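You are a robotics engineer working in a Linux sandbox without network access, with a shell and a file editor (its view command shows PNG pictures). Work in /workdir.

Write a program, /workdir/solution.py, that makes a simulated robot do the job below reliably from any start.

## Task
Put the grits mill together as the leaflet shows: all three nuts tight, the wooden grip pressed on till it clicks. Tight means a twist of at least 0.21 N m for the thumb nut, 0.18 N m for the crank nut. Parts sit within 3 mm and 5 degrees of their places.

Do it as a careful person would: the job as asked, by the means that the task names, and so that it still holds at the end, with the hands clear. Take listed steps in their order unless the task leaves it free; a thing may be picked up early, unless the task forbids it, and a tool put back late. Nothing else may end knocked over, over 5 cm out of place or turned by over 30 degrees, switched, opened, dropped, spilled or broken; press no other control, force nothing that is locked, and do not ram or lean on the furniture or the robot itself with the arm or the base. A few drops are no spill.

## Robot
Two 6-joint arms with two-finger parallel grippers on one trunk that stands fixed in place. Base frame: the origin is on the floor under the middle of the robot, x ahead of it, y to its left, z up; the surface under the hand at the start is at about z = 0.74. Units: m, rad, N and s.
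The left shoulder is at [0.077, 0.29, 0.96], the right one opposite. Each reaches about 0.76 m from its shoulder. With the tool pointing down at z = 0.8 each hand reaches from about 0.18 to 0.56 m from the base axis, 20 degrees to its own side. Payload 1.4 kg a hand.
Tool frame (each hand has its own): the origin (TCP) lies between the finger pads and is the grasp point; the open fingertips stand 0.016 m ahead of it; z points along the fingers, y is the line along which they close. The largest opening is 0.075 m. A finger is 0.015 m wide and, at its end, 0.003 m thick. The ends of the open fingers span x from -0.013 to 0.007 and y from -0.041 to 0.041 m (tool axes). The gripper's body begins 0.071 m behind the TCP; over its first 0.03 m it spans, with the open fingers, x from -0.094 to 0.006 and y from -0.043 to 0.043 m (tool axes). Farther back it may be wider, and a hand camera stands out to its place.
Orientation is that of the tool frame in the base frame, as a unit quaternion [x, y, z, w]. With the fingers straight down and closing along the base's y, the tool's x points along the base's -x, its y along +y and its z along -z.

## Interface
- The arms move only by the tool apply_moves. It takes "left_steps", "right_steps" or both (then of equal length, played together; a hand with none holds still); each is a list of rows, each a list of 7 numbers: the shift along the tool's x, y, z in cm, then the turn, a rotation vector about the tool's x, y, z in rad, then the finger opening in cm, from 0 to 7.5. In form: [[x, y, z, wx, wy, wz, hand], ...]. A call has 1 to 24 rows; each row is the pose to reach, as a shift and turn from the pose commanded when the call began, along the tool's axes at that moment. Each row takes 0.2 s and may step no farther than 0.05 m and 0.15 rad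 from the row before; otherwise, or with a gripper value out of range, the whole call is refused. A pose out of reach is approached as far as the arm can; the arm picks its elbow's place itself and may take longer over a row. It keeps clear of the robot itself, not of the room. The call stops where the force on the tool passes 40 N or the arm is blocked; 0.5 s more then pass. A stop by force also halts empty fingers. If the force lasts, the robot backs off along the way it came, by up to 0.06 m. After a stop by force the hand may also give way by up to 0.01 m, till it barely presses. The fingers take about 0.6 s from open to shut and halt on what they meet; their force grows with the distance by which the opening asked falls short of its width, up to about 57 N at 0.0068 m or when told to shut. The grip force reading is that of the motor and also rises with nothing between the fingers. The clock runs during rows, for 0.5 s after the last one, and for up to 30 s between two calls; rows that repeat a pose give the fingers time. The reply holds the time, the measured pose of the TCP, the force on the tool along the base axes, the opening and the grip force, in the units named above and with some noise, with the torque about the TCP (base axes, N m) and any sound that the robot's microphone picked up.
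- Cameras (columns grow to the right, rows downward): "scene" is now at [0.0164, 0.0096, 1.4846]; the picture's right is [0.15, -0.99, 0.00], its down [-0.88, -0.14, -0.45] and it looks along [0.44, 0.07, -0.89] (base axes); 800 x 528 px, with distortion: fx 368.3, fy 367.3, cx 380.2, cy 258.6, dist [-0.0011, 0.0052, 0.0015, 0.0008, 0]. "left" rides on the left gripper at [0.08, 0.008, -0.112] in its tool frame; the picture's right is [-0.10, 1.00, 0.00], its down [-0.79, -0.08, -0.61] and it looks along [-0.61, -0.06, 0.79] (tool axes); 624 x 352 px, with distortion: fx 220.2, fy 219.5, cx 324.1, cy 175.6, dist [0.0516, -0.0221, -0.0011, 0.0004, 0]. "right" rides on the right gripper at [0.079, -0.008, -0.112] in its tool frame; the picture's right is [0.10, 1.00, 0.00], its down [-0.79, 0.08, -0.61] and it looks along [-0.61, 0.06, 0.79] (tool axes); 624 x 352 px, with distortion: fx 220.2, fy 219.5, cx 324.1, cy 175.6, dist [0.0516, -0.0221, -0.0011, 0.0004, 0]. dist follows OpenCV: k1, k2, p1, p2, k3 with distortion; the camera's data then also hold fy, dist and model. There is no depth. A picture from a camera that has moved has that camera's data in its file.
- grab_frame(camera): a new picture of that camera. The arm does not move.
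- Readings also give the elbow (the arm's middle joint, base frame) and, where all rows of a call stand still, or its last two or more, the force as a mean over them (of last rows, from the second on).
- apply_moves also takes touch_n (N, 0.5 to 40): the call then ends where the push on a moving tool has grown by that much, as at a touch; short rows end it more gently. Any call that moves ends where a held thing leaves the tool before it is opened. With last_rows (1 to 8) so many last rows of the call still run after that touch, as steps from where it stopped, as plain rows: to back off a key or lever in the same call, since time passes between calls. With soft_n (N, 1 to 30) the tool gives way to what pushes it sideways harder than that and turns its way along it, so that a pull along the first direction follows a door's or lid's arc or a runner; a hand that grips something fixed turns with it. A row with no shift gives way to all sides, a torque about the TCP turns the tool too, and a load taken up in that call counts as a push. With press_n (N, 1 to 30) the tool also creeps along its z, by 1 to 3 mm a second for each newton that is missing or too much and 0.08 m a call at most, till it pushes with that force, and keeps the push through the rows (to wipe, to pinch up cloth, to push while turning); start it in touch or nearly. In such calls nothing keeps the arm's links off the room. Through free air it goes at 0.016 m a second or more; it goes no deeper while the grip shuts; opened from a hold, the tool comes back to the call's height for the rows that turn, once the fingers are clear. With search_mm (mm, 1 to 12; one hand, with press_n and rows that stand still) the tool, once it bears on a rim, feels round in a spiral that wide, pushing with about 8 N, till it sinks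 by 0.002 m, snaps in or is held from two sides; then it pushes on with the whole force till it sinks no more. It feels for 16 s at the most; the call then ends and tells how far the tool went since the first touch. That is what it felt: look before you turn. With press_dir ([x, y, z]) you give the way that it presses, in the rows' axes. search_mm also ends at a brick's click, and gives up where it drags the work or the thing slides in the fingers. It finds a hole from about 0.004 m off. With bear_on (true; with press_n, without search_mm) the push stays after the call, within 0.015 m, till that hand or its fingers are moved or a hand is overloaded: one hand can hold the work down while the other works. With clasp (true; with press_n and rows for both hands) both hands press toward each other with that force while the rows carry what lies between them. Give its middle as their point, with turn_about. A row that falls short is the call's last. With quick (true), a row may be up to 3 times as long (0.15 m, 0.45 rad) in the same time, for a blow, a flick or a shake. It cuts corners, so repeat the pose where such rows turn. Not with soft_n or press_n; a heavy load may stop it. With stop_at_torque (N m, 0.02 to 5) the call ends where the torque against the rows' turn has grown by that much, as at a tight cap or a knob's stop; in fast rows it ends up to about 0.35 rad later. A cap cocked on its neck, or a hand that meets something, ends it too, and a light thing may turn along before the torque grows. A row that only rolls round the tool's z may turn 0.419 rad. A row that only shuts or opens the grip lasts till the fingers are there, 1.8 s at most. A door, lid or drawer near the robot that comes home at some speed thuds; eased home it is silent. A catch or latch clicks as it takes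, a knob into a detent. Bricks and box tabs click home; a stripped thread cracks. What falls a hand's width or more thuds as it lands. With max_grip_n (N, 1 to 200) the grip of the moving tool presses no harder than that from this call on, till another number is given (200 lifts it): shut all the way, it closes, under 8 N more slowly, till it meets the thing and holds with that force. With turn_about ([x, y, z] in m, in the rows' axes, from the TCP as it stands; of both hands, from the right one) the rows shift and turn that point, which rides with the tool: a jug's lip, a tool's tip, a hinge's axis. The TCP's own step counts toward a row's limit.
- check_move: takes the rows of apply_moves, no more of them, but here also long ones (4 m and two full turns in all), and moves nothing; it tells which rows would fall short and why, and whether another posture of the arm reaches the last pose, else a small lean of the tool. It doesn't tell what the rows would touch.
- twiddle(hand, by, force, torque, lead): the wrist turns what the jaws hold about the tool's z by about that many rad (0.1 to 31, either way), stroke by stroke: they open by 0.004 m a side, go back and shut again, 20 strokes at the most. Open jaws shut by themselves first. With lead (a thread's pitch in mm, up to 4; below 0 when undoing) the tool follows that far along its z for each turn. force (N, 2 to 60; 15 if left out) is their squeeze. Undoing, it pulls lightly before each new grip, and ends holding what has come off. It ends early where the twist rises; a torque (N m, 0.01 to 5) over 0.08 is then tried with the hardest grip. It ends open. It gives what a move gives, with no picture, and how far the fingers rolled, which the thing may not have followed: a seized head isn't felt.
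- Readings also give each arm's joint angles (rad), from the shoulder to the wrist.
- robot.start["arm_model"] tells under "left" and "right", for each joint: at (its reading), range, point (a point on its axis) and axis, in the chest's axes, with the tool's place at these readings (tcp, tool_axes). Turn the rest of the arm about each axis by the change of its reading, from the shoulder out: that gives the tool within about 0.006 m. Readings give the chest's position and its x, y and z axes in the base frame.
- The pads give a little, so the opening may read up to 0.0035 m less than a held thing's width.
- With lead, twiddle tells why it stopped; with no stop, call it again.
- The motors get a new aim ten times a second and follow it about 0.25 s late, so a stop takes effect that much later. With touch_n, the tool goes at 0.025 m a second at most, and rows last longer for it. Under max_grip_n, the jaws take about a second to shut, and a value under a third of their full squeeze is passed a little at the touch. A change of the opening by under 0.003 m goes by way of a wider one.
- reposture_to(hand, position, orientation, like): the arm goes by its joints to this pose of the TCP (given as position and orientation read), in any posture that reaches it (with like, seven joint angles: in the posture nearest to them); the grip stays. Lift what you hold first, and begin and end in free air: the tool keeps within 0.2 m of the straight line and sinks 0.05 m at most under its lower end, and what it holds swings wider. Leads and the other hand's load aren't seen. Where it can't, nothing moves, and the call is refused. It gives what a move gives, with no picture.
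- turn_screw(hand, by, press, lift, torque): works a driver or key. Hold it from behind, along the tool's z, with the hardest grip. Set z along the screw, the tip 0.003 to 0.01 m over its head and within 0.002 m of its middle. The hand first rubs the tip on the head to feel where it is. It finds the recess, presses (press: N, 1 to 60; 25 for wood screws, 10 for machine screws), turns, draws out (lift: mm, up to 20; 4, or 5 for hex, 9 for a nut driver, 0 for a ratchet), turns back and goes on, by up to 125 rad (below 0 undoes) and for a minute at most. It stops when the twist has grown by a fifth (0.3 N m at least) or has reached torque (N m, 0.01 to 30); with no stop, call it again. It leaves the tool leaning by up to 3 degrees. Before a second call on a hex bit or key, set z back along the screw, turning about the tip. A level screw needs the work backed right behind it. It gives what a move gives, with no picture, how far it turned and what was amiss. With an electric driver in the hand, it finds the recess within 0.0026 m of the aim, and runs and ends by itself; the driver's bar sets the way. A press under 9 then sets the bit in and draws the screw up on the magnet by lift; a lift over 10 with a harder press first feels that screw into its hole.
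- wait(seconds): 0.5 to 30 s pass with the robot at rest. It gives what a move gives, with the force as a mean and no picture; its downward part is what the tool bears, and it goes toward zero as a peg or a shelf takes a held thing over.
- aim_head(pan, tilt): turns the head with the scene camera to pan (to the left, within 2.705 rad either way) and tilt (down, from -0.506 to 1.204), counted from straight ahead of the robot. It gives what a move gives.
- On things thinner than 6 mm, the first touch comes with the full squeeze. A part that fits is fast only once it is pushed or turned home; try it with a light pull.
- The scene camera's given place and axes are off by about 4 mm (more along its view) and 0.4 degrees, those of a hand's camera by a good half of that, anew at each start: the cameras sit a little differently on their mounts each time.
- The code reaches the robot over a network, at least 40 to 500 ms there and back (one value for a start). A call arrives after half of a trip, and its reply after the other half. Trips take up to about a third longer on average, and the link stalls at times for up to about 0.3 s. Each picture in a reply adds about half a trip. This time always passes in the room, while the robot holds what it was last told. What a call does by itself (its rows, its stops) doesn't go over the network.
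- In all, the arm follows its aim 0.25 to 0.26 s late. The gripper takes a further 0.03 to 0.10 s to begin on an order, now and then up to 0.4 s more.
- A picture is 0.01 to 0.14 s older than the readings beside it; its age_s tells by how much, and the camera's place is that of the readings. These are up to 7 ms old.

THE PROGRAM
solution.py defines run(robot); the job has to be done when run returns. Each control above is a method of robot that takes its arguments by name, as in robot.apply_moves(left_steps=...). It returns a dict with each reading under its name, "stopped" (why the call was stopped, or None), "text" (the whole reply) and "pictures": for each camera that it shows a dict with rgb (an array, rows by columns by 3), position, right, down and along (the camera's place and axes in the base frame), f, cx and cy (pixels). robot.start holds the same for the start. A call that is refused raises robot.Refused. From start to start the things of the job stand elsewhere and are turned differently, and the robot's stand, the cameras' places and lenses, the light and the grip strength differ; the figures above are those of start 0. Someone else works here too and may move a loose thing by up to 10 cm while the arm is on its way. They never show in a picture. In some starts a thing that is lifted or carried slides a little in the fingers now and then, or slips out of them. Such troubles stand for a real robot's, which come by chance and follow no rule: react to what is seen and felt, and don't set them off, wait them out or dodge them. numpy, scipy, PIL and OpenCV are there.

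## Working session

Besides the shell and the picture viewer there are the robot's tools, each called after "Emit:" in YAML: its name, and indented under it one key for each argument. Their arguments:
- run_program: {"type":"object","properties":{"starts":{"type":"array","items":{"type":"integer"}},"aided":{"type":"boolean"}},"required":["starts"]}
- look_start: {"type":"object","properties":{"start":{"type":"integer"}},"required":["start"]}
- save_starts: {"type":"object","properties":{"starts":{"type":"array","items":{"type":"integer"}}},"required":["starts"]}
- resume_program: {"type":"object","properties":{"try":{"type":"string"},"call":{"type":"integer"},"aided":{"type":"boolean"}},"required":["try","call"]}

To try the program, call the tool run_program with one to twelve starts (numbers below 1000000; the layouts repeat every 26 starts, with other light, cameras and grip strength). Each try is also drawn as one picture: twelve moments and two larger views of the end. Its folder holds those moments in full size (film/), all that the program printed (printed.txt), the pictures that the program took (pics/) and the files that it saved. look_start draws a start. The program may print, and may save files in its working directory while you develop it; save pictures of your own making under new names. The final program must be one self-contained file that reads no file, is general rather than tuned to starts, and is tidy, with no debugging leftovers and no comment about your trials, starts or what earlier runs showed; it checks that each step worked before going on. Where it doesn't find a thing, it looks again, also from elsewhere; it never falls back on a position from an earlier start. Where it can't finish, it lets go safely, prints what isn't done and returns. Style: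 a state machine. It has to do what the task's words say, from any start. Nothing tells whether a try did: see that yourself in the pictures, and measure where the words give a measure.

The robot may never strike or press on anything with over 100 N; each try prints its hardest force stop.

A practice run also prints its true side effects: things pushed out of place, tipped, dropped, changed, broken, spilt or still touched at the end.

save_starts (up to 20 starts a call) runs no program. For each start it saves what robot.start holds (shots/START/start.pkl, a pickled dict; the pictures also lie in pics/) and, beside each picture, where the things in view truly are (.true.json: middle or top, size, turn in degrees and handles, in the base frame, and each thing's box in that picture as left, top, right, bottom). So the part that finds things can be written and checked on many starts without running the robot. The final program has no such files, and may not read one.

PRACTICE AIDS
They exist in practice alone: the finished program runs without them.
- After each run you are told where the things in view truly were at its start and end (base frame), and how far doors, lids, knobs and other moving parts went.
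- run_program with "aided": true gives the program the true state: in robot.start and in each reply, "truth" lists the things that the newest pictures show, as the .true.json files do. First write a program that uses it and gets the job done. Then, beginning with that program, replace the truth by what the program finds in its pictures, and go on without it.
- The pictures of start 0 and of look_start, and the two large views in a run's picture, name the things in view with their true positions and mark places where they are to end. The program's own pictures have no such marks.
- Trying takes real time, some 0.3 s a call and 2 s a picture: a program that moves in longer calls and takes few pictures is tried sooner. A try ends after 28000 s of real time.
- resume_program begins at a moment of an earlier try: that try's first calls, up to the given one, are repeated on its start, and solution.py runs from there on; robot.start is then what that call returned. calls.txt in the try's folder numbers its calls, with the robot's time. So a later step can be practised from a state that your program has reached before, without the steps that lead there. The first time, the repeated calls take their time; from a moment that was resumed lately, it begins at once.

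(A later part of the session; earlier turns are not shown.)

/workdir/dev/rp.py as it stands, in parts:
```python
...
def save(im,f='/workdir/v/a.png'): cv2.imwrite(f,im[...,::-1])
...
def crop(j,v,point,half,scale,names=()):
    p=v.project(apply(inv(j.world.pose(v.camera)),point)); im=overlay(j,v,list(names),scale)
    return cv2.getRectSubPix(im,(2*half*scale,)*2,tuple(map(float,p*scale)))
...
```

View /workdir/dev/chk1063.png

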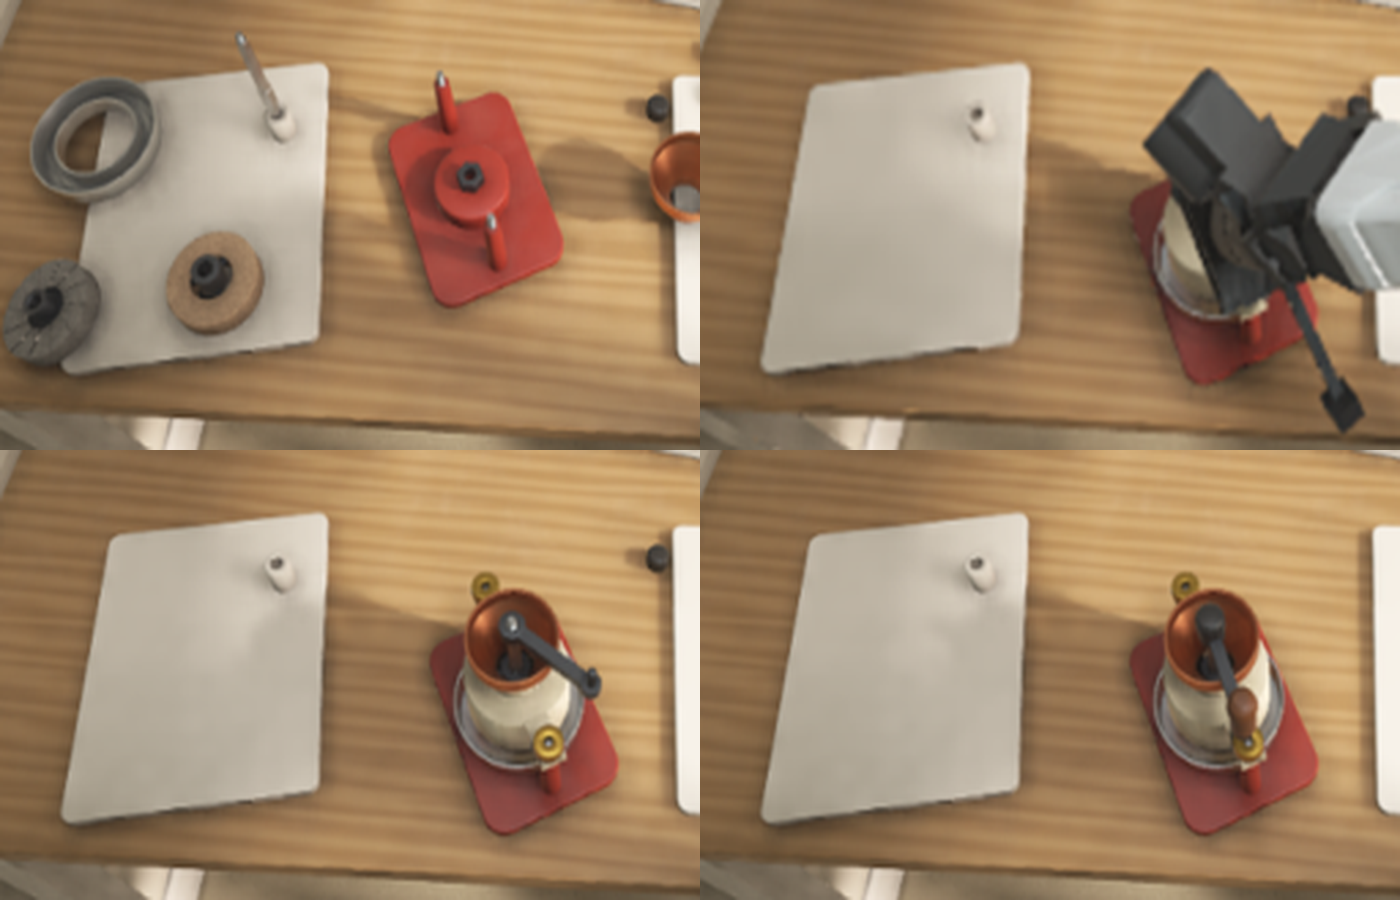

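```bash
cd /workdir && ls runs/028_start1041/pics/*.png | xargs -n1 basename | sort -n | tr '\n' ' ' | sed 's/\.png//g'; echo; grep -n -i twiddle runs/028_start1041/calls.txt | head -10 | cut -c1-160; ls runs/028_start1041/film
```

```text
000_left 000_right 000_scene 009_scene 010_scene 016_left 018_left 026_right 029_right 033_scene 038_right 046_left 055_left 065_scene 070_right 084_right 088_scene 092_left 095_left 103_left 109_left 121_left 124_scene 128_left 131_left 137_left 143_left 150_left 158_left 167_left 176_left 185_left 196_left 199_scene 203_left 205_left 212_left 215_left 220_left 232_left 236_scene 240_left 247_right 254_right 257_right 266_right 275_right 285_right 289_scene 293_right 295_right 302_right 309_right 312_right 319_right 330_right 333_scene 336_right 338_right 346_right 354_right 356_right 365_scene 369_right 371_right 378_right 381_right 388_right 396_right 402_right 411_right 417_right 425_right 434_right 442_right 448_right 456_right 464_right 471_right 480_right 488_right 497_right 507_scene 511_right 513_right 520_right 523_right 531_right 538_right 544_right 551_right 559_right 568_right 576_right 584_right 593_right 601_right 609_right 617_right 626_right 634_right 644_right 647_right 655_right 664_right 672_right 680_right 688_right 697_right 704_right 712_right 720_right 728_right 737_right 744_right 752_right 760_right 772_right 781_scene 785_right 787_right 794_right 797_right 805_right 813_right 820_right 829_right 836_right 843_right 851_right 857_right 865_right 873_right 881_right 887_right 895_right 903_right 914_right 917_right 924_right 931_right 939_right 946_right 954_right 963_right 970_right 978_right 985_right 993_right 999_right 1006_right 1014_right 1022_right 1033_right 1042_scene 1045_right 1047_right 1054_right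 1057_right 1065_right 1073_right 1081_right 1086_right 1093_right 1101_right 1109_right 1116_right 1124_right 1131_right 1138_right 1145_right 1154_right 1162_right 1172_right 1175_right 1183_right 1190_right 1195_right 1201_right 1209_right 1218_right 1226_right 1234_right 1241_right 1249_right 1257_right 1264_right 1272_right 1281_right 1291_right 1300_scene 1304_right 1306_right 1313_right 1316_right 1324_right 1331_right 1336_right 1343_right 1351_right 1359_right 1368_right 1376_right 1384_right 1392_right 1400_right 1408_right 1414_right 1421_right 1432_right 
00_0s.png
01_72s.png
02_164s.png
03_335s.png
04_558s.png
05_727s.png
06_1061s.png
07_1392s.png
08_1807s.png
09_2065s.png
10_2327s.png
11_2589s.png
```

```bash
cd /workdir && python3 - <<'E'
from PIL import Image, ImageDraw
fs=['336','338','346','354','356','369','371','378','381','388','1304','1306']
out=Image.new('RGB',(3*560,4*330))
for i,f in enumerate(fs):
    im=Image.open(f'runs/028_start1041/pics/{f}_right.png')
    c=im.crop((190,90,470,255)).resize((560,330),Image.LANCZOS)
    ImageDraw.Draw(c).text((4,4),f,fill=(255,0,0))
    out.paste(c,((i%3)*560,(i//3)*330))
out.save('dev/chk1041.png')
E
```

```text
(no output)
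```

View /workdir/dev/chk1041.png

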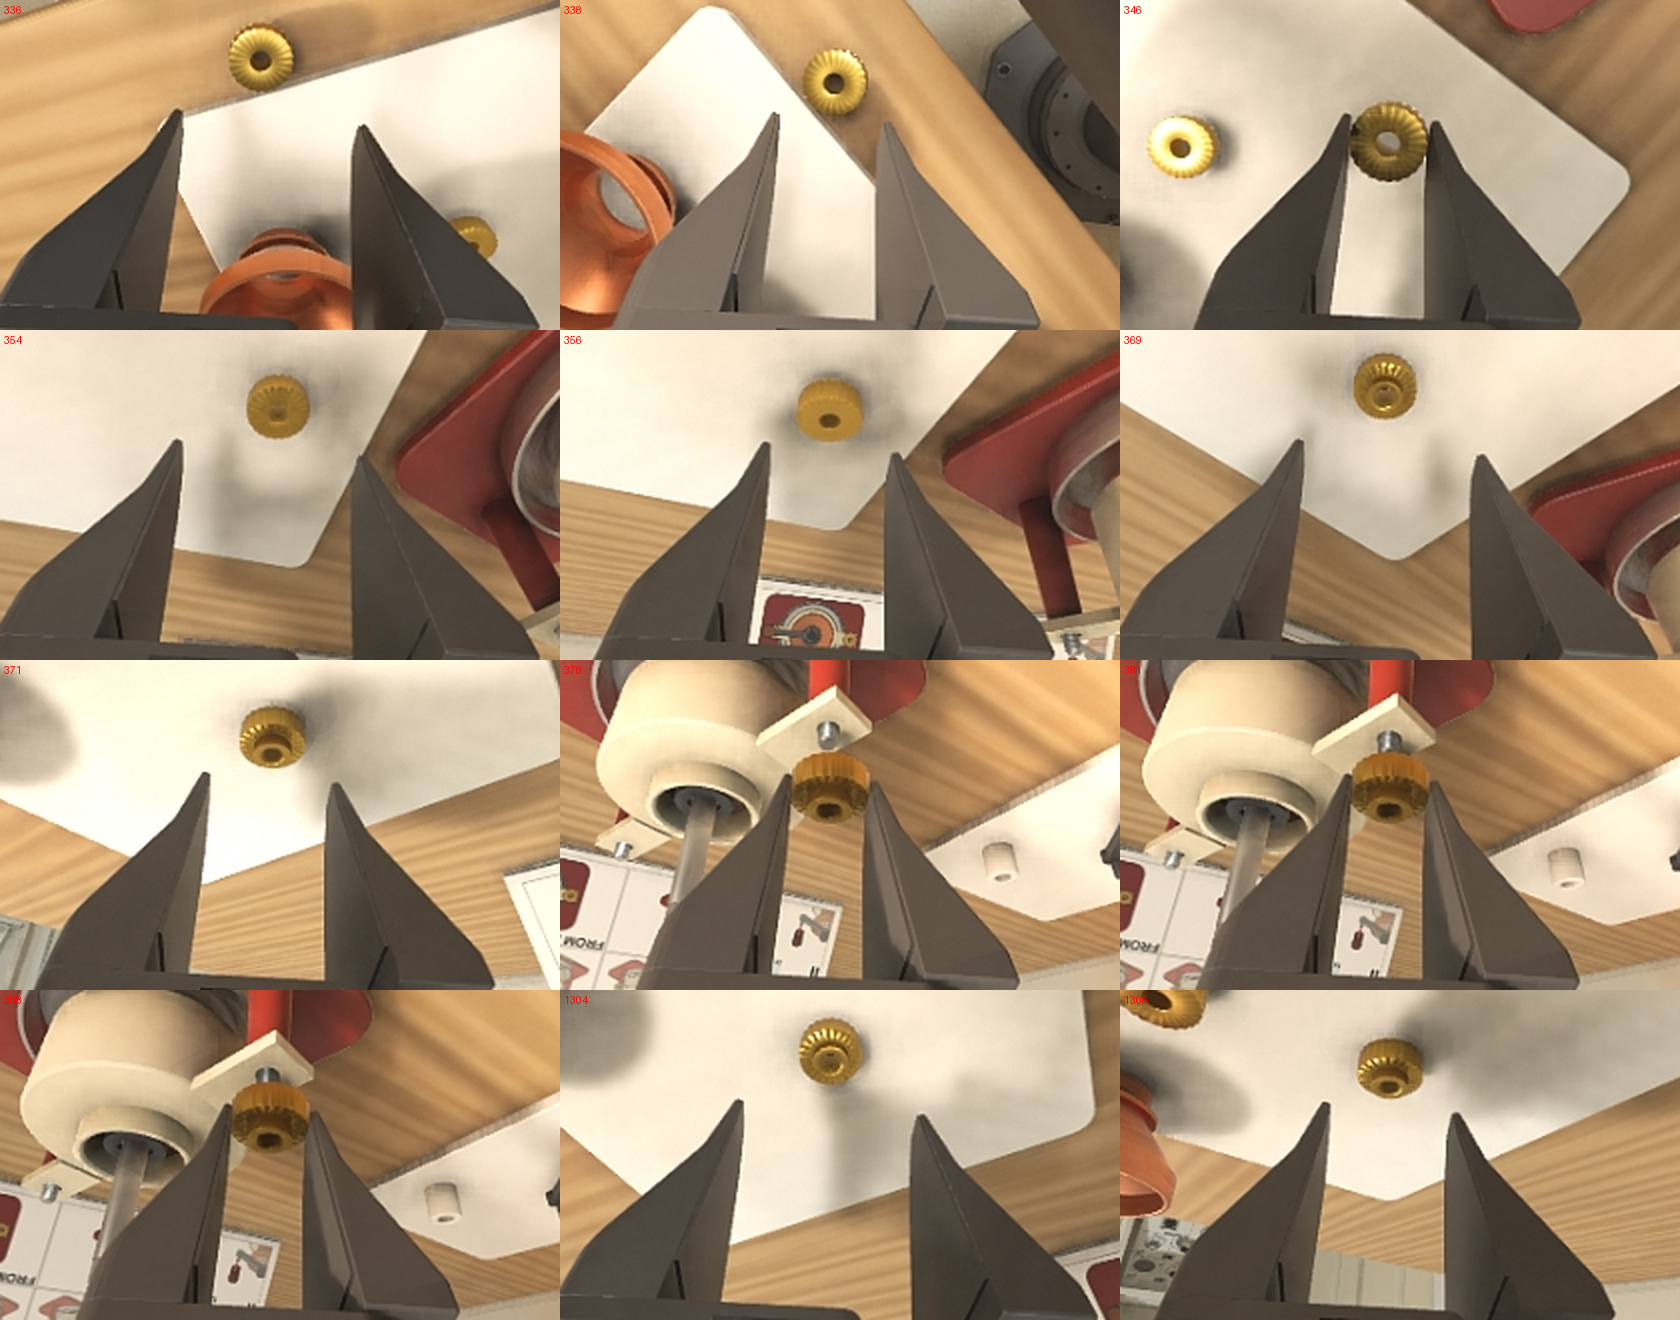

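```bash
cd /workdir && grep -n "is_reversed\|reversed\|upright\|toppled\|right_up\|def stand" solution.py | head -40; sed -n 300,420p solution.py
```

```text
777:def stand_distance(points):
1115:            best_of_kind = {guess.doubt: guess for guess in reversed(rough[3:])}
1134:        if name == "crank nut" and self.is_reversed(view, pose):
1142:    def is_reversed(self, view, pose):
2414:        """Push the spindle upright in its bearing with one finger; the grip left it leaning."""
    "finger+": finger(1),
    "finger-": finger(-1),
    "stand": Shape("black", [np.add(plate(0, 167, 23, 0.01, 797, 859, 80), (0, y, 0))
                             for y in range(-437, 460, 46)]),
    "palm": Shape("black", [plate(-94, 7, 62, 1, -135, -66)]),
}

# The range of log(R/G), log(B/G) and log(G) of each colour, beside the boards' white.
# Walnut differs from the table's wood by the sum of the first two, which is its fourth range.
COLOURS = {
    "white": [(-0.03, 0.03), (-0.04, 0.03), (-0.5, 0.3)],
    "wood": [(0.08, 0.28), (-0.38, -0.19), (-1.2, 0.3)],
    "red": [(0.42, 1.1), (-0.17, 0.05), (-1.9, -0.5)],
    "copper": [(0.37, 0.8), (-0.52, -0.22), (-1.9, -0.3)],
    "brass": [(0.08, 0.42), (-1.2, -0.47), (-1.6, 0.1)],
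    "walnut": [(0.19, 0.44), (-0.34, -0.08), (-1.8, -0.6), (0.05, 0.22)],
    "sand": [(0.1, 0.17), (-0.19, -0.1), (-1.0, -0.1)],
    "cream": [(0.0, 0.07), (-0.17, -0.075), (-0.8, 0.1)],
    "grey": [(-0.02, 0.06), (-0.08, 0.04), (-1.2, -0.42)],
    "steel": [(-0.02, 0.08), (-0.1, 0.04), (-0.9, -0.3)],
    "black": [(-0.05, 0.1), (-0.1, 0.1), (-2.5, -0.85)],
}


def kind_of(name):
    return name.rstrip(" 12")


def shape_of(name):
    return SHAPES[kind_of(name)]


# A place for the fingers: they come down the frame's z and close along its y, or turned from
# that in so many even steps.
Hold = namedtuple("Hold", "frame width turns", defaults=[1])
# A tight spot on a part's way down: the height of the part's underside there, whether a hexagon
# has to match, and how far up the part the opening lies.
Gate = namedtuple("Gate", "height keyed mouth", defaults=[False, 0.0])


def from_all_sides(top, side, bottom, width):
    """Holds across a small round part, at these heights for a hand from its top, side or bottom."""
    return tuple(Hold(shift(z=z) @ turn_y(angle), width, turns)
                 for z, angle, turns in ((top, 0, 1), (side, PI / 2, 2), (bottom, PI, 1)))


@dataclass(frozen=True)
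class Part:
    """What the job needs to know about a part; heights are above the base's feet."""
    host: str = ""              # the part that it goes onto
    seat: float = 0.0           # height of its underside in the finished mill
    clear: float = 0.0          # height from which it must come straight down
    gates: tuple = ()
    holds: tuple = ()
    weight: float = 0.0
    tight: float = 0.0          # the twist that makes a nut tight
    gap: float = 0.02           # how much wider than it the fingers open
    rests: tuple = (0.0,)       # the tilts at which it lies still on level ground
    leans: float = 0.25         # how far the edge of a board may tilt it from those
    period: float = 0.0         # the turn after which it looks the same; 0 for a round part


PARTS = {
    "board": Part(leans=0, period=PI),
    "socket": Part(),
    "base": Part(holds=(Hold(shift(z=0.043), 0.026, 6),), leans=0, period=PI),
    "pan": Part("base", 0.014, 0.11, (Gate(0.034),),
                (Hold(shift(0, 0.0641, 0.015) @ turn_x(-0.113), 0.0024, 2),), 1.25, gap=0.016),
    "bed stone": Part("base", 0.034, 0.11, (Gate(0.045, True),),
                      (Hold(shift(z=0.031), 0.024),), 3.6),
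    "spindle": Part("base", 0.02, 0.085, (Gate(0.068), Gate(0.045)),
                    (Hold(shift(z=0.092), 0.012),
                     *(Hold(shift(z=z) @ turn_y(PI / 2) @ shift(z=0.004), 0.012, 2)
                       for z in (0.025, 0.085, 0.115))), 1.5, rests=(PI / 2,), leans=0),
    "runner stone": Part("base", 0.054, 0.177,
                         (Gate(0.149, False, 0.014), Gate(0.075, True, 0.014)),
                         (Hold(shift(z=0.0335), 0.028),), 3.4),
    "case": Part("base", 0.04, 0.177, (Gate(0.076), Gate(0.055, False, 0.043)),
                 (Hold(shift(z=0.056), 0.0525, 24),), 2.3, period=PI),
    "thumb nut": Part("base", 0.088, 0.12, (Gate(0.097),),
                      from_all_sides(0.011, 0.01, 0.005, 0.0275),
                      0.3, tight=0.21, gap=0.014, rests=(0, PI / 2, PI), leans=0.9),
    "hopper": Part("case", 0.086, 0.177, (Gate(0.098),),
                   (Hold(shift(0, 0.0417, 0.052), 0.0026, 2),), 0.7, gap=0.016, rests=(0, 1.05)),
    "crank": Part("spindle", 0.146, 0.18, (Gate(0.163), Gate(0.156, True)),
                  tuple(Hold(shift(x, 0, 0.0095), 0.012, 2) for x in (0.025, 0.05)), 0.8,
                  rests=(0, PI / 2, -PI / 2), leans=0.45, period=2 * PI),
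    "crank nut": Part("spindle", 0.156, 0.185, (Gate(0.163),),
                      from_all_sides(0.0105, 0.008, 0.005, 0.025),
                      0.2, tight=0.18, gap=0.014, rests=(0, PI / 2, PI), leans=0.9),
    "grip": Part("crank", 0.156, 0.19, (Gate(0.174),), from_all_sides(0.031, 0.03, 0.028, 0.025),
                 0.1, rests=(0, 1.5, PI), leans=0),
}
THREAD = 0.00125 / (2 * PI)
DROOP = 0.14                # how the crank hangs till its nut is tight
CRANK_PLAY = 0.14           # how far it turns either way on the spindle's hexagon
BEARING = shift(z=0.018)    # the point of the spindle about which it can lean
CRANK_PIN = Hold(shift(0.084, 0, 0.02), 0.0076)
LEAFLET = ["pan", "bed stone", "spindle", "runner stone", "case", "thumb nut 1", "thumb nut 2",
           "hopper", "crank", "crank nut", "grip"]
BOARDS = ["board 1", "board 2"]
OFF_AXIS = {"thumb nut 1": 0.078, "thumb nut 2": -0.078, "grip": 0.084}
SLABS = {"board": (0.125, 0.15, 0.01), "base": (0.1, 0.072, 0.013)}
SOCKET = np.array([0.08, 0.07, 0.01])


def part_of(name):
    return PARTS[kind_of(name)]


def seat_on_host(name):
    part = part_of(name)
    return shift(OFF_AXIS.get(name, 0), 0, part.seat - PARTS[part.host].seat)


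def filled(radius, *spans):
    """Balls (x, y, z, radius) that fill a box."""
    return list(product(*(np.linspace(low + radius, high - radius,
                                      max(1, round((high - low) / radius / 1.3)))
                          for low, high in spans), [radius]))
```

```bash
cd /workdir && sed -n 930,1330p solution.py
```

```text
    def downhill(self, name, spot, margin):
        """The way that the ground falls under a thing at a spot; zero where it is level."""
        ring = circle(shape_of(name).radius + margin, 0)
        heights = self.ground(name, ring + np.r_[spot[:2], TABLE])
        return unit((heights.max() - heights) @ ring)


# ---------------------------------------------------------------------------- finding things

Guess = namedtuple("Guess", "score pose spread doubt")
Trial = namedtuple("Trial", "score estimate scores")
FLAT = (0.012, 0.012, 0.0007, 0.003, 0.003, 0.2)
UNEVEN = (0.012, 0.012, 0.002, 0.2, 0.2, 0.2)
UPRIGHT = (0.002, 0.002, 0.001, 0.02, 0.02, 0)
UNMOVED = (0.002, 0.002, 0.001, 0.02, 0.02, 0.02)
SWUNG = (0.0005, 0.0005, 0.0006, 0.015, 0.03, 0.06)
FINGERS = ["finger+", "finger-"]
PLAIN_ENOUGH = 0.85
BORNE_OUT = 0.35
SWINGING = ["crank", "grip"]


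class Eyes:
    """Takes pictures and brings the world into line with them."""

    def __init__(self, world):
        self.world, self.link, self.whites = world, world.link, {}

    def take_picture(self, camera):
        """A new picture, with the robot's hands masked."""
        world, estimate = self.world, self.world.estimate
        view = View(f"{camera} camera", self.link.picture(camera))
        if camera == "scene":
            estimate.put("head", None, view.given, [0.0003] * 3 + [0.001] * 3)
        else:
            self.link.joints[camera] = inverse(camera, view.given @ inv(world.mounts[camera]))
            hand, half = f"{camera} hand", self.link.reading[f"{camera}_grip_width"] / 2
            estimate.put(hand, camera, np.eye(4), [0.0006] * 3 + [0.003] * 3)
            for name, way in zip(FINGERS, (1, -1)):
                estimate.put(name, hand, shift(y=way * half), [0.0003] * 3 + [0] * 3)
            view.hide_behind([(SHAPES["palm"], inv(estimate.frame[view.camera]))])
        view.hide_behind([(SHAPES["stand"], self.seen(view, None))])
        for side in set(SIDES) - {camera}:
            balls = hand_balls(round(self.link.reading[f"{side}_grip_width"], 2))
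            view.hide_balls(apply(self.seen(view, side), balls[:, :3]), balls[:, 3] + 0.012)
        view.white = self.whites.get(view.camera, self.whites.get("scene camera", view.white))
        return view

    def seen(self, view, name):
        """A thing's pose in the camera's frame."""
        return inv(self.world.pose(view.camera)) @ self.world.pose(name)

    def in_view(self, view, names):
        return [name for name in names
                if view.shows(apply(self.seen(view, name), shape_of(name).points[::7])).any()]

    def masked(self, view, names):
        """The same picture, less what the named things cover."""
        view = copy.copy(view)
        items = [(shape_of(name), self.seen(view, name)) for name in self.in_view(view, names)]
        if items:
            view.hide_behind(items)
        return view

    def clear_for(self, view, names):
        """The same picture, less what covers the named things."""
        return self.masked(view, [name for name in self.world.things if name not in names + BOARDS])

    def balance_white(self, view, points):
        """Take the brightest of some points on the boards or the table as white."""
        points = apply(inv(self.world.pose(view.camera)), points)
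        tones = view.sample(view.tones, view.project(points[view.shows(points)]))
        if len(tones) > 200:
            bright = tones[np.argsort(tones[:, 2])[int(0.7 * len(tones)):int(0.92 * len(tones))]]
            view.white = self.whites[view.camera] = np.median(bright, axis=0)
            view.colour_maps.clear()

    def find_table(self, view):
        points = apply(inv(self.world.pose(view.camera)), at_height(GRID, TABLE))
        wood = view.sample(view.likeness("wood"), view.project(points)) * view.shows(points)
        cells = cv2.morphologyEx((cv2.blur(wood, (3, 3)) > 0.4).astype(np.uint8), cv2.MORPH_OPEN,
                                 np.ones((3, 3)))
        _, labels, stats, _ = cv2.connectedComponentsWithStats(cells)
        cells *= (stats[:, cv2.CC_STAT_AREA] > 1500)[labels]
        if cells.mean() < 0.15:
            raise Setback("the table is not to be seen")
        self.world.table = Table(cv2.morphologyEx(cells, cv2.MORPH_CLOSE, np.ones((1, 45)),
                                                  borderValue=0) | cells)

    @staticmethod
    def scores(estimate, view, names):
        """How well a picture bears out each thing; None for one that hardly shows."""
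        scores = {}
        for name, outline in zip(names, estimate.outlines(view, names)):
            borne, total = view.support(outline)
            scores[name] = borne / (total + 2) if total > 5 else None
        return scores

    def colour_spots(self, view, name, near):
        """The places on the table with the most of a thing's colour."""
        world, shape = self.world, shape_of(name)
        points = apply(inv(world.pose(view.camera)),
                       at_height(GRID, TABLE + 0.005 + min(shape.centre[2], 0.025)))
        like = view.sample(view.likeness(shape.colour), view.project(points))
        like *= view.shows(points) & world.table.bears(GRID)
        coarse = max(1, int(shape.radius / CELL / 12))
        like = cv2.blur(like, (coarse, coarse))[::coarse, ::coarse]
        spots, size = GRID[::coarse, ::coarse], 0.55 * max(shape.radius, 0.012) / CELL / coarse
        blob = sum(weight * cv2.GaussianBlur(like, (0, 0), blur, borderType=cv2.BORDER_CONSTANT)
                   for weight, blur in ((1, size), (-0.7, 2 * size)))
        peaks = (blob > 0.02) & (blob == cv2.dilate(blob, np.ones((9, 9))))
        peaks &= self.is_open(name, spots, near)
        simple = len(part_of(name).rests) == 1 and not part_of(name).period
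        return spots[peaks][np.argsort(-blob[peaks])[:14 if simple else 5]]

    def is_open(self, name, spots, near):
        """Whether a thing may be at each spot: close enough, and not where another one is."""
        world, possible = self.world, np.ones(spots.shape[:-1], bool)
        if near is not None:
            possible &= norm(spots - near[:2], axis=-1) < 0.16
        for other in world.things:
            rivals = kind_of(name) == kind_of(other) or (name in LEAFLET and other in LEAFLET)
            if other != name and rivals and other not in world.held.values():
                room = max(shape_of(other).radius * (0.3 if other == "crank" else 0.55), 0.015)
                possible &= norm(spots - world.middle(other)[:2], axis=-1) > room
        return possible

    def ways_to_lie(self, name, spot):
        """The turns in which a thing may lie at a spot, each with its spread and doubt."""
        part, downhill = part_of(name), self.world.downhill(name, spot, 0.012)
        leans = [0] + [share * part.leans for share in (0.05, 0.45, 0.85)] * bool(downhill.any())
        step = 0.087 if shape_of(name).slender else 0.26 if part.period else 0.52
        for rest, lean in product(part.rests, sorted(set(leans))):
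            leaning = from_twist(np.r_[0, 0, 0, lean * np.cross((0, 0, 1), downhill)])
            period = part.period or 2 * PI * (abs(np.sin(rest)) > 0.1)
            for yaw in around(max(1, round(period / step)), period):
                yield (leaning @ turn_z(yaw) @ turn_x(rest), UNEVEN if lean else FLAT,
                       0.02 * bool(lean) + 0.01 * lean + 0.06 * bool(rest) + 0.001 * rest)

    def rough_guess(self, view, name, spot, turn, spread, doubt):
        world, shape = self.world, shape_of(name)
        camera = world.pose(view.camera)
        pose = world.resting(name, turn, spot)
        middle = apply(inv(camera) @ pose, shape.centre)
        size = shape.height if shape.slender else shape.radius
        reach = min(int((0.4 * size + 0.008) * view.focal[0] / norm(middle)), 90) + 1
        offset, score = view.best_shift(shape, inv(camera) @ pose, reach)
        ray = camera[:3, :3] @ view.ray(view.project(middle) + offset)
        for _ in range(2):
            drop = apply(pose, shape.centre)[2] - camera[2, 3]
            pose = world.resting(name, turn, camera[:3, 3] + ray * drop / min(ray[2], -0.1))
        if shape.slender and np.ptp(world.ground(name, apply(pose, shape.points))):
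            spread = UNEVEN
        return Guess(score * view.fullness(shape, inv(camera) @ pose) - doubt, pose, spread, doubt)

    def refined(self, view, name, guess):
        trial, shape = Estimate(), shape_of(name)
        trial.put(view.camera, None, self.world.pose(view.camera), [0.001] * 3 + [0.004] * 3)
        put_thing(trial, name, None, guess.pose, guess.spread)
        size = shape.radius / norm((guess.pose - trial.pose(view.camera))[:3, 3]) * view.focal[0]
        trial.fit(view, [name], [width for width in COARSE if width < max(size / 6, 2)] + [0.7])
        pose = trial.pose(name)
        seen = inv(trial.pose(view.camera)) @ pose
        score = (1.3 * (self.scores(trial, view, [name])[name] or 0)
                 + 0.7 * view.colour_match(shape, seen, 0)[0, 0])
        if guess.spread is UNEVEN:
            score -= 40 * np.clip(self.world.hovering(name, pose) - 0.002, 0, 0.004)
        return guess._replace(score=score * view.fullness(shape, seen) - guess.doubt, pose=pose)

    def misses(self, view, name):
        """Whether a thing's place is in plain sight, and the thing does not show there."""
        view, pose = self.clear_for(view, [name]), self.world.pose(name)
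        share = view.fullness(shape_of(name), self.seen(view, name))
        if share <= 0.6:
            return False
        found = self.refined(view, name, Guess(0, pose, UNMOVED, 0))
        return found.score < 0.85 * PLAIN_ENOUGH * share or norm((found.pose - pose)[:3, 3]) > 0.008

    def recognise(self, view, name, near=None, likely=()):
        """Look for a thing, at its likely poses and wherever its colour shows."""
        view, guesses = self.clear_for(view, [name]), []
        for spot in self.colour_spots(view, name, near):
            rough = [self.rough_guess(view, name, spot, *way)
                     for way in self.ways_to_lie(name, spot)]
            rough.sort(key=lambda guess: -guess.score)
            best_of_kind = {guess.doubt: guess for guess in reversed(rough[3:])}
            guesses += rough[:3] + list(best_of_kind.values())
        top = max([guess.score for guess in guesses], default=0)
        return self.adopt(view, name, [*likely, *(g for g in guesses if g.score > top - 0.3)])

    def adopt(self, view, name, guesses):
        """Set a thing at the best of some guesses, if the picture bears that out."""
        world, view = self.world, self.clear_for(view, [name])
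        guesses = [self.refined(view, name, guess) for guess in guesses]
        guesses = [guess for guess in guesses
                   if world.table.bears(apply(guess.pose, shape_of(name).centre)[:2])]
        best = max(guesses, key=lambda guess: guess.score, default=None)
        if best is None or best.score < PLAIN_ENOUGH:
            return False
        pose = best.pose
        if best.spread is FLAT:
            pose = world.resting(name, levelled(pose) if tilt_of(pose) < 0.1 else pose)
        if name in world.mill and abs(wrap(yaw_of(pose) - yaw_of(world.pose(name)))) > PI / 2:
            pose = pose @ turn_z(PI)
        if name == "crank nut" and self.is_reversed(view, pose):
            pose = pose @ shift(z=shape_of(name).height) @ turn_x(PI)
        world.put(name, None, pose, best.spread)
        world.estimate.fit(view, [name], FINE[1:])
        if name in LEAFLET:
            world.settle(name)
        return True

    def is_reversed(self, view, pose):
        """Whether the crank nut's dark hole shows where its cap should, or the other way round."""
        seen = inv(self.world.pose(view.camera)) @ pose
        facing_away = unit(seen[:3, 3]) @ seen[:3, 2]
        rings = [circle(radius, 0.016 * (facing_away < 0)) for radius in (0.002, 0.008)]
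        middle, rim = view.sample(view.tones, view.project(apply(seen, rings)))[..., 2]
        hole = np.median(middle) < np.quantile(rim, 0.35) - 0.13
        return abs(facing_away) > 0.5 and norm(seen[:3, 3]) < 0.35 and hole != (facing_away > 0)

    def fit(self, view, names, widths=COARSE):
        """Fit those of the named things that the picture bears out; gives their scores."""
        world = self.world
        view = self.clear_for(view, names)
        names, doubtful = self.in_view(view, names), {}
        while names:
            trial = world.estimate.fork()
            trial.fit(view, names, widths)
            scores = self.scores(trial, view, names)
            poor = {name: score for name, score in scores.items()
                    if score is not None and score < BORNE_OUT}
            if not poor:
                world.estimate = trial
                return scores | doubtful
            doubtful |= poor
            names = [name for name in names if name not in poor]
        return doubtful

    def follow(self, view, name, spread, axes=np.eye(4), turns=(0,), least=BORNE_OUT):
        """Catch up with a thing that may have jumped; gives its score."""
        view, before = self.clear_for(view, [name]), self.world.estimate
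        best = self.scores(before, view, [name])[name] or 0
        for turn in turns:
            trial = before.fork()
            trial.frame[name] = trial.frame[name] @ turn_z(turn)
            trial.loosen(name, spread, axes)
            trial.shift_onto(view, name, 25)
            trial.fit(view, [name], COARSE[2:])
            score = self.scores(trial, view, [name])[name] or 0
            if score > max(least, best + 0.07 * (self.world.estimate is before)):
                self.world.estimate, best = trial, score
        return best

    def crank_pose(self, swing=0.0):
        """How the crank would hang on the spindle, swung on by an angle."""
        world = self.world
        play = world.off_seat("crank nut")[2, 3] if "crank nut" in world.mill else np.inf
        droop = np.clip(play / 0.024, 0, DROOP)
        return (world.seat("crank") @ turn_z(yaw_of(world.off_seat("crank")) + swing)
                @ shift(z=0.006 * droop) @ turn_y(droop))

    def try_crank(self, view, names, pose):
        trial, shape = self.world.estimate.fork(), SHAPES["crank"]
        put_thing(trial, "crank", "spindle", pose, SWUNG, pose)
        trial.fit(view, names, COARSE[2:])
        scores, seen = self.scores(trial, view, names), self.seen(view, None) @ trial.pose("crank")
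        score = 1.3 * (scores["crank"] or 0) + 0.7 * view.colour_match(shape, seen, 0)[0, 0]
        return Trial(score * view.fullness(shape, seen), trial, scores)

    def find_crank(self, view):
        """Find which way the crank has swung; gives its score and the grip's."""
        shape, names = SHAPES["crank"], [name for name in SWINGING if name in self.world.mill]
        view, to_camera = self.clear_for(view, names), self.seen(view, None)

        def merit(pose):
            seen = to_camera @ pose
            return view.best_shift(shape, seen, 4)[1] * view.fullness(shape, seen)

        in_sight = view.fullness(shape, to_camera @ self.crank_pose())
        trials = [self.try_crank(view, names, self.crank_pose())]
        if trials[0].score < 1.25 * max(in_sight, 0.6):
            swung = sorted(map(self.crank_pose, around(72)[1:]), key=merit)
            others = [self.try_crank(view, names, pose) for pose in swung[-3:]]
            trials += [trial for trial in others if trial.score > PLAIN_ENOUGH]
        best = max(trials, key=lambda trial: trial.score)
        if best.score < 0.85 * PLAIN_ENOUGH * max(in_sight, 0.5):
            return dict.fromkeys(names, 0.0 if in_sight > 0.6 else None)
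        self.world.estimate = best.estimate
        return best.scores

    def look(self, camera, also=()):
        """Take a picture with a hand and place it by the boards, the mill and the fingers."""
        world = self.world
        view = self.take_picture(camera)
        fixed = [name for name in world.mill if name not in SWINGING]
        names = [name for name in world.things
                 if name in [*BOARDS, *fixed, world.held.get(camera), *also]] + FINGERS
        if view.camera not in self.whites:
            world.estimate.fit(view, FINGERS, COARSE[2:])
            world.estimate.shift_onto(self.masked(view, FINGERS), "base", 45)
        view.scores = self.fit(view, names, COARSE[2 * (view.camera in self.whites):])
        if view.camera not in self.whites:
            self.balance_white(view, np.vstack([apply(world.pose(name), shape_of(name).cloud(0.01))
                                                for name in BOARDS]))
        view = self.masked(view, FINGERS)
        if "crank" in world.mill and self.in_view(view, ["hopper", "crank"]):
            view.scores |= self.find_crank(view)
        return view


# ---------------------------------------------------------------------------- moving an arm

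STIFFNESS = np.array([80, 80, 80, 10, 10, 10.0])
SHOULDER_LIFT = np.array([0, -1.0, 0, 0, 0, 0])
APPROACH, RISE = 0.045, 0.05            # how far the fingers come in to a part, and lift it
PAD = np.array([-0.0015, 0, 0.007])     # the point between the fingers that takes a part
LINE_OF_SIGHT = np.linspace((0.07, 0, -0.096, 0.022), (0.025, 0, -0.022, 0.012), 7)


def eased(count):
    """Shares of a way for about count full steps, with a soft start and end."""
    steps = np.r_[0.5, np.ones(max(int(count), 0)), 0.6, 0.25]
    return np.cumsum(steps) / steps.sum()


class Arm:
    """One arm. Poses are true ones, and the commands lead the joints by their friction."""

    def __init__(self, side, world):
        self.side, self.world, self.link = side, world, world.link
        self.aim, self.opening = forward(side, self.joints)[0], 0.05
        self.lag = np.zeros(6)          # how far the joints fell short in the last nudges
        self.mishaps = []               # the postures in which the present part went wrong
        spot = shoulder(side) + (0.115, 0.11 * SIDES[side], 0.08)
        self.rest = inverse(side, pointing_down(spot, bearing(side, spot), 0.25))

    @property
    def joints(self):
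        return self.link.joints[self.side]

    @property
    def pose(self):
        return self.world.pose(f"{self.side} hand")

    @property
    def held(self):
        return self.world.held.get(self.side)

    @property
    def grasp(self):
        """The tool's pose in the frame of the part that it holds."""
        return inv(self.world.estimate.frame[self.held])

    def reads(self, what):
        return np.asarray(self.link.reading[f"{self.side}_{what}"])

    def solve(self, poses):
        """The joint readings at which the tool truly has these poses."""
        estimate = self.world.estimate
        foot, hand = (inv(estimate.frame[f"{self.side} {node}"]) for node in ("foot", "hand"))
        return inverse(self.side, foot @ poses @ hand) - estimate.joint_errors[self.side]

    def reachable(self, pose):
        """A pose, leant about the fingers as little as it takes to come within reach."""
        axis = turn_z(bearing(self.side, pose[:3, 3]))[:3, 1] @ pose[:3, :3]
        for lean in sorted(np.linspace(-0.4, 0.4, 81), key=abs):
            leant = pose @ from_twist(np.r_[0, 0, 0, lean * axis])
            if slack(self.solve(leant)) > 0.02:
                return leant
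        return pose

    def lead(self, joints, way, force):
        """How far the command must lie from the joints to move them one way and exert a force."""
        far = (UPPER_ARM * np.sin(joints[1]) - 0.35
               + FOREARM * np.sin(joints[1] + joints[2] - ELBOW_BEND))
        up = np.array([0.005, 0.018 + 0.045 * far, 0.010, 0.011, 0.011, 0.009])
        down = np.array([0.005, 0.025 + 0.06 * far, 0.018, 0.011, 0.011, 0.009])
        loads = [(PAD, force * np.ones(3))]
        if self.held:
            loads.append((apply(inv(self.grasp), shape_of(self.held).centre),
                          (0, 0, part_of(self.held).weight)))
        tool = forward(self.side, joints)[0]
        torque = sum(push @ point_rates(self.side, joints, apply(tool, at)) for at, push in loads)
        return (up - down) / 2 + way * (up + down) / 2 + torque / STIFFNESS + self.lag

    def send(self, commands, **options):
        """Command poses as they are read; tells whether a stop on torque ended the move."""
        rows, haste = [self.aim], 3 if options.get("quick") else 1
        for command in commands:
            last = rows[-1]
            step = to_twist(inv(last) @ command)
            count = int(max(norm(step[:3]) / 0.048, norm(step[3:]) / 0.145) / haste) + 1
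            rows += [last @ from_twist(step * (k + 1) / count) for k in range(count)]
        for first in range(1, len(rows), 21):
            batch = rows[first:first + 21]
            twists = [to_twist(inv(self.aim) @ row) for row in batch]
            options[f"{self.side}_steps"] = [
                np.r_[100 * twist[:3], twist[3:], 100 * self.opening].tolist() for twist in twists]
            reply = self.link.call("apply_moves", **options)
            self.aim = batch[-1]
```

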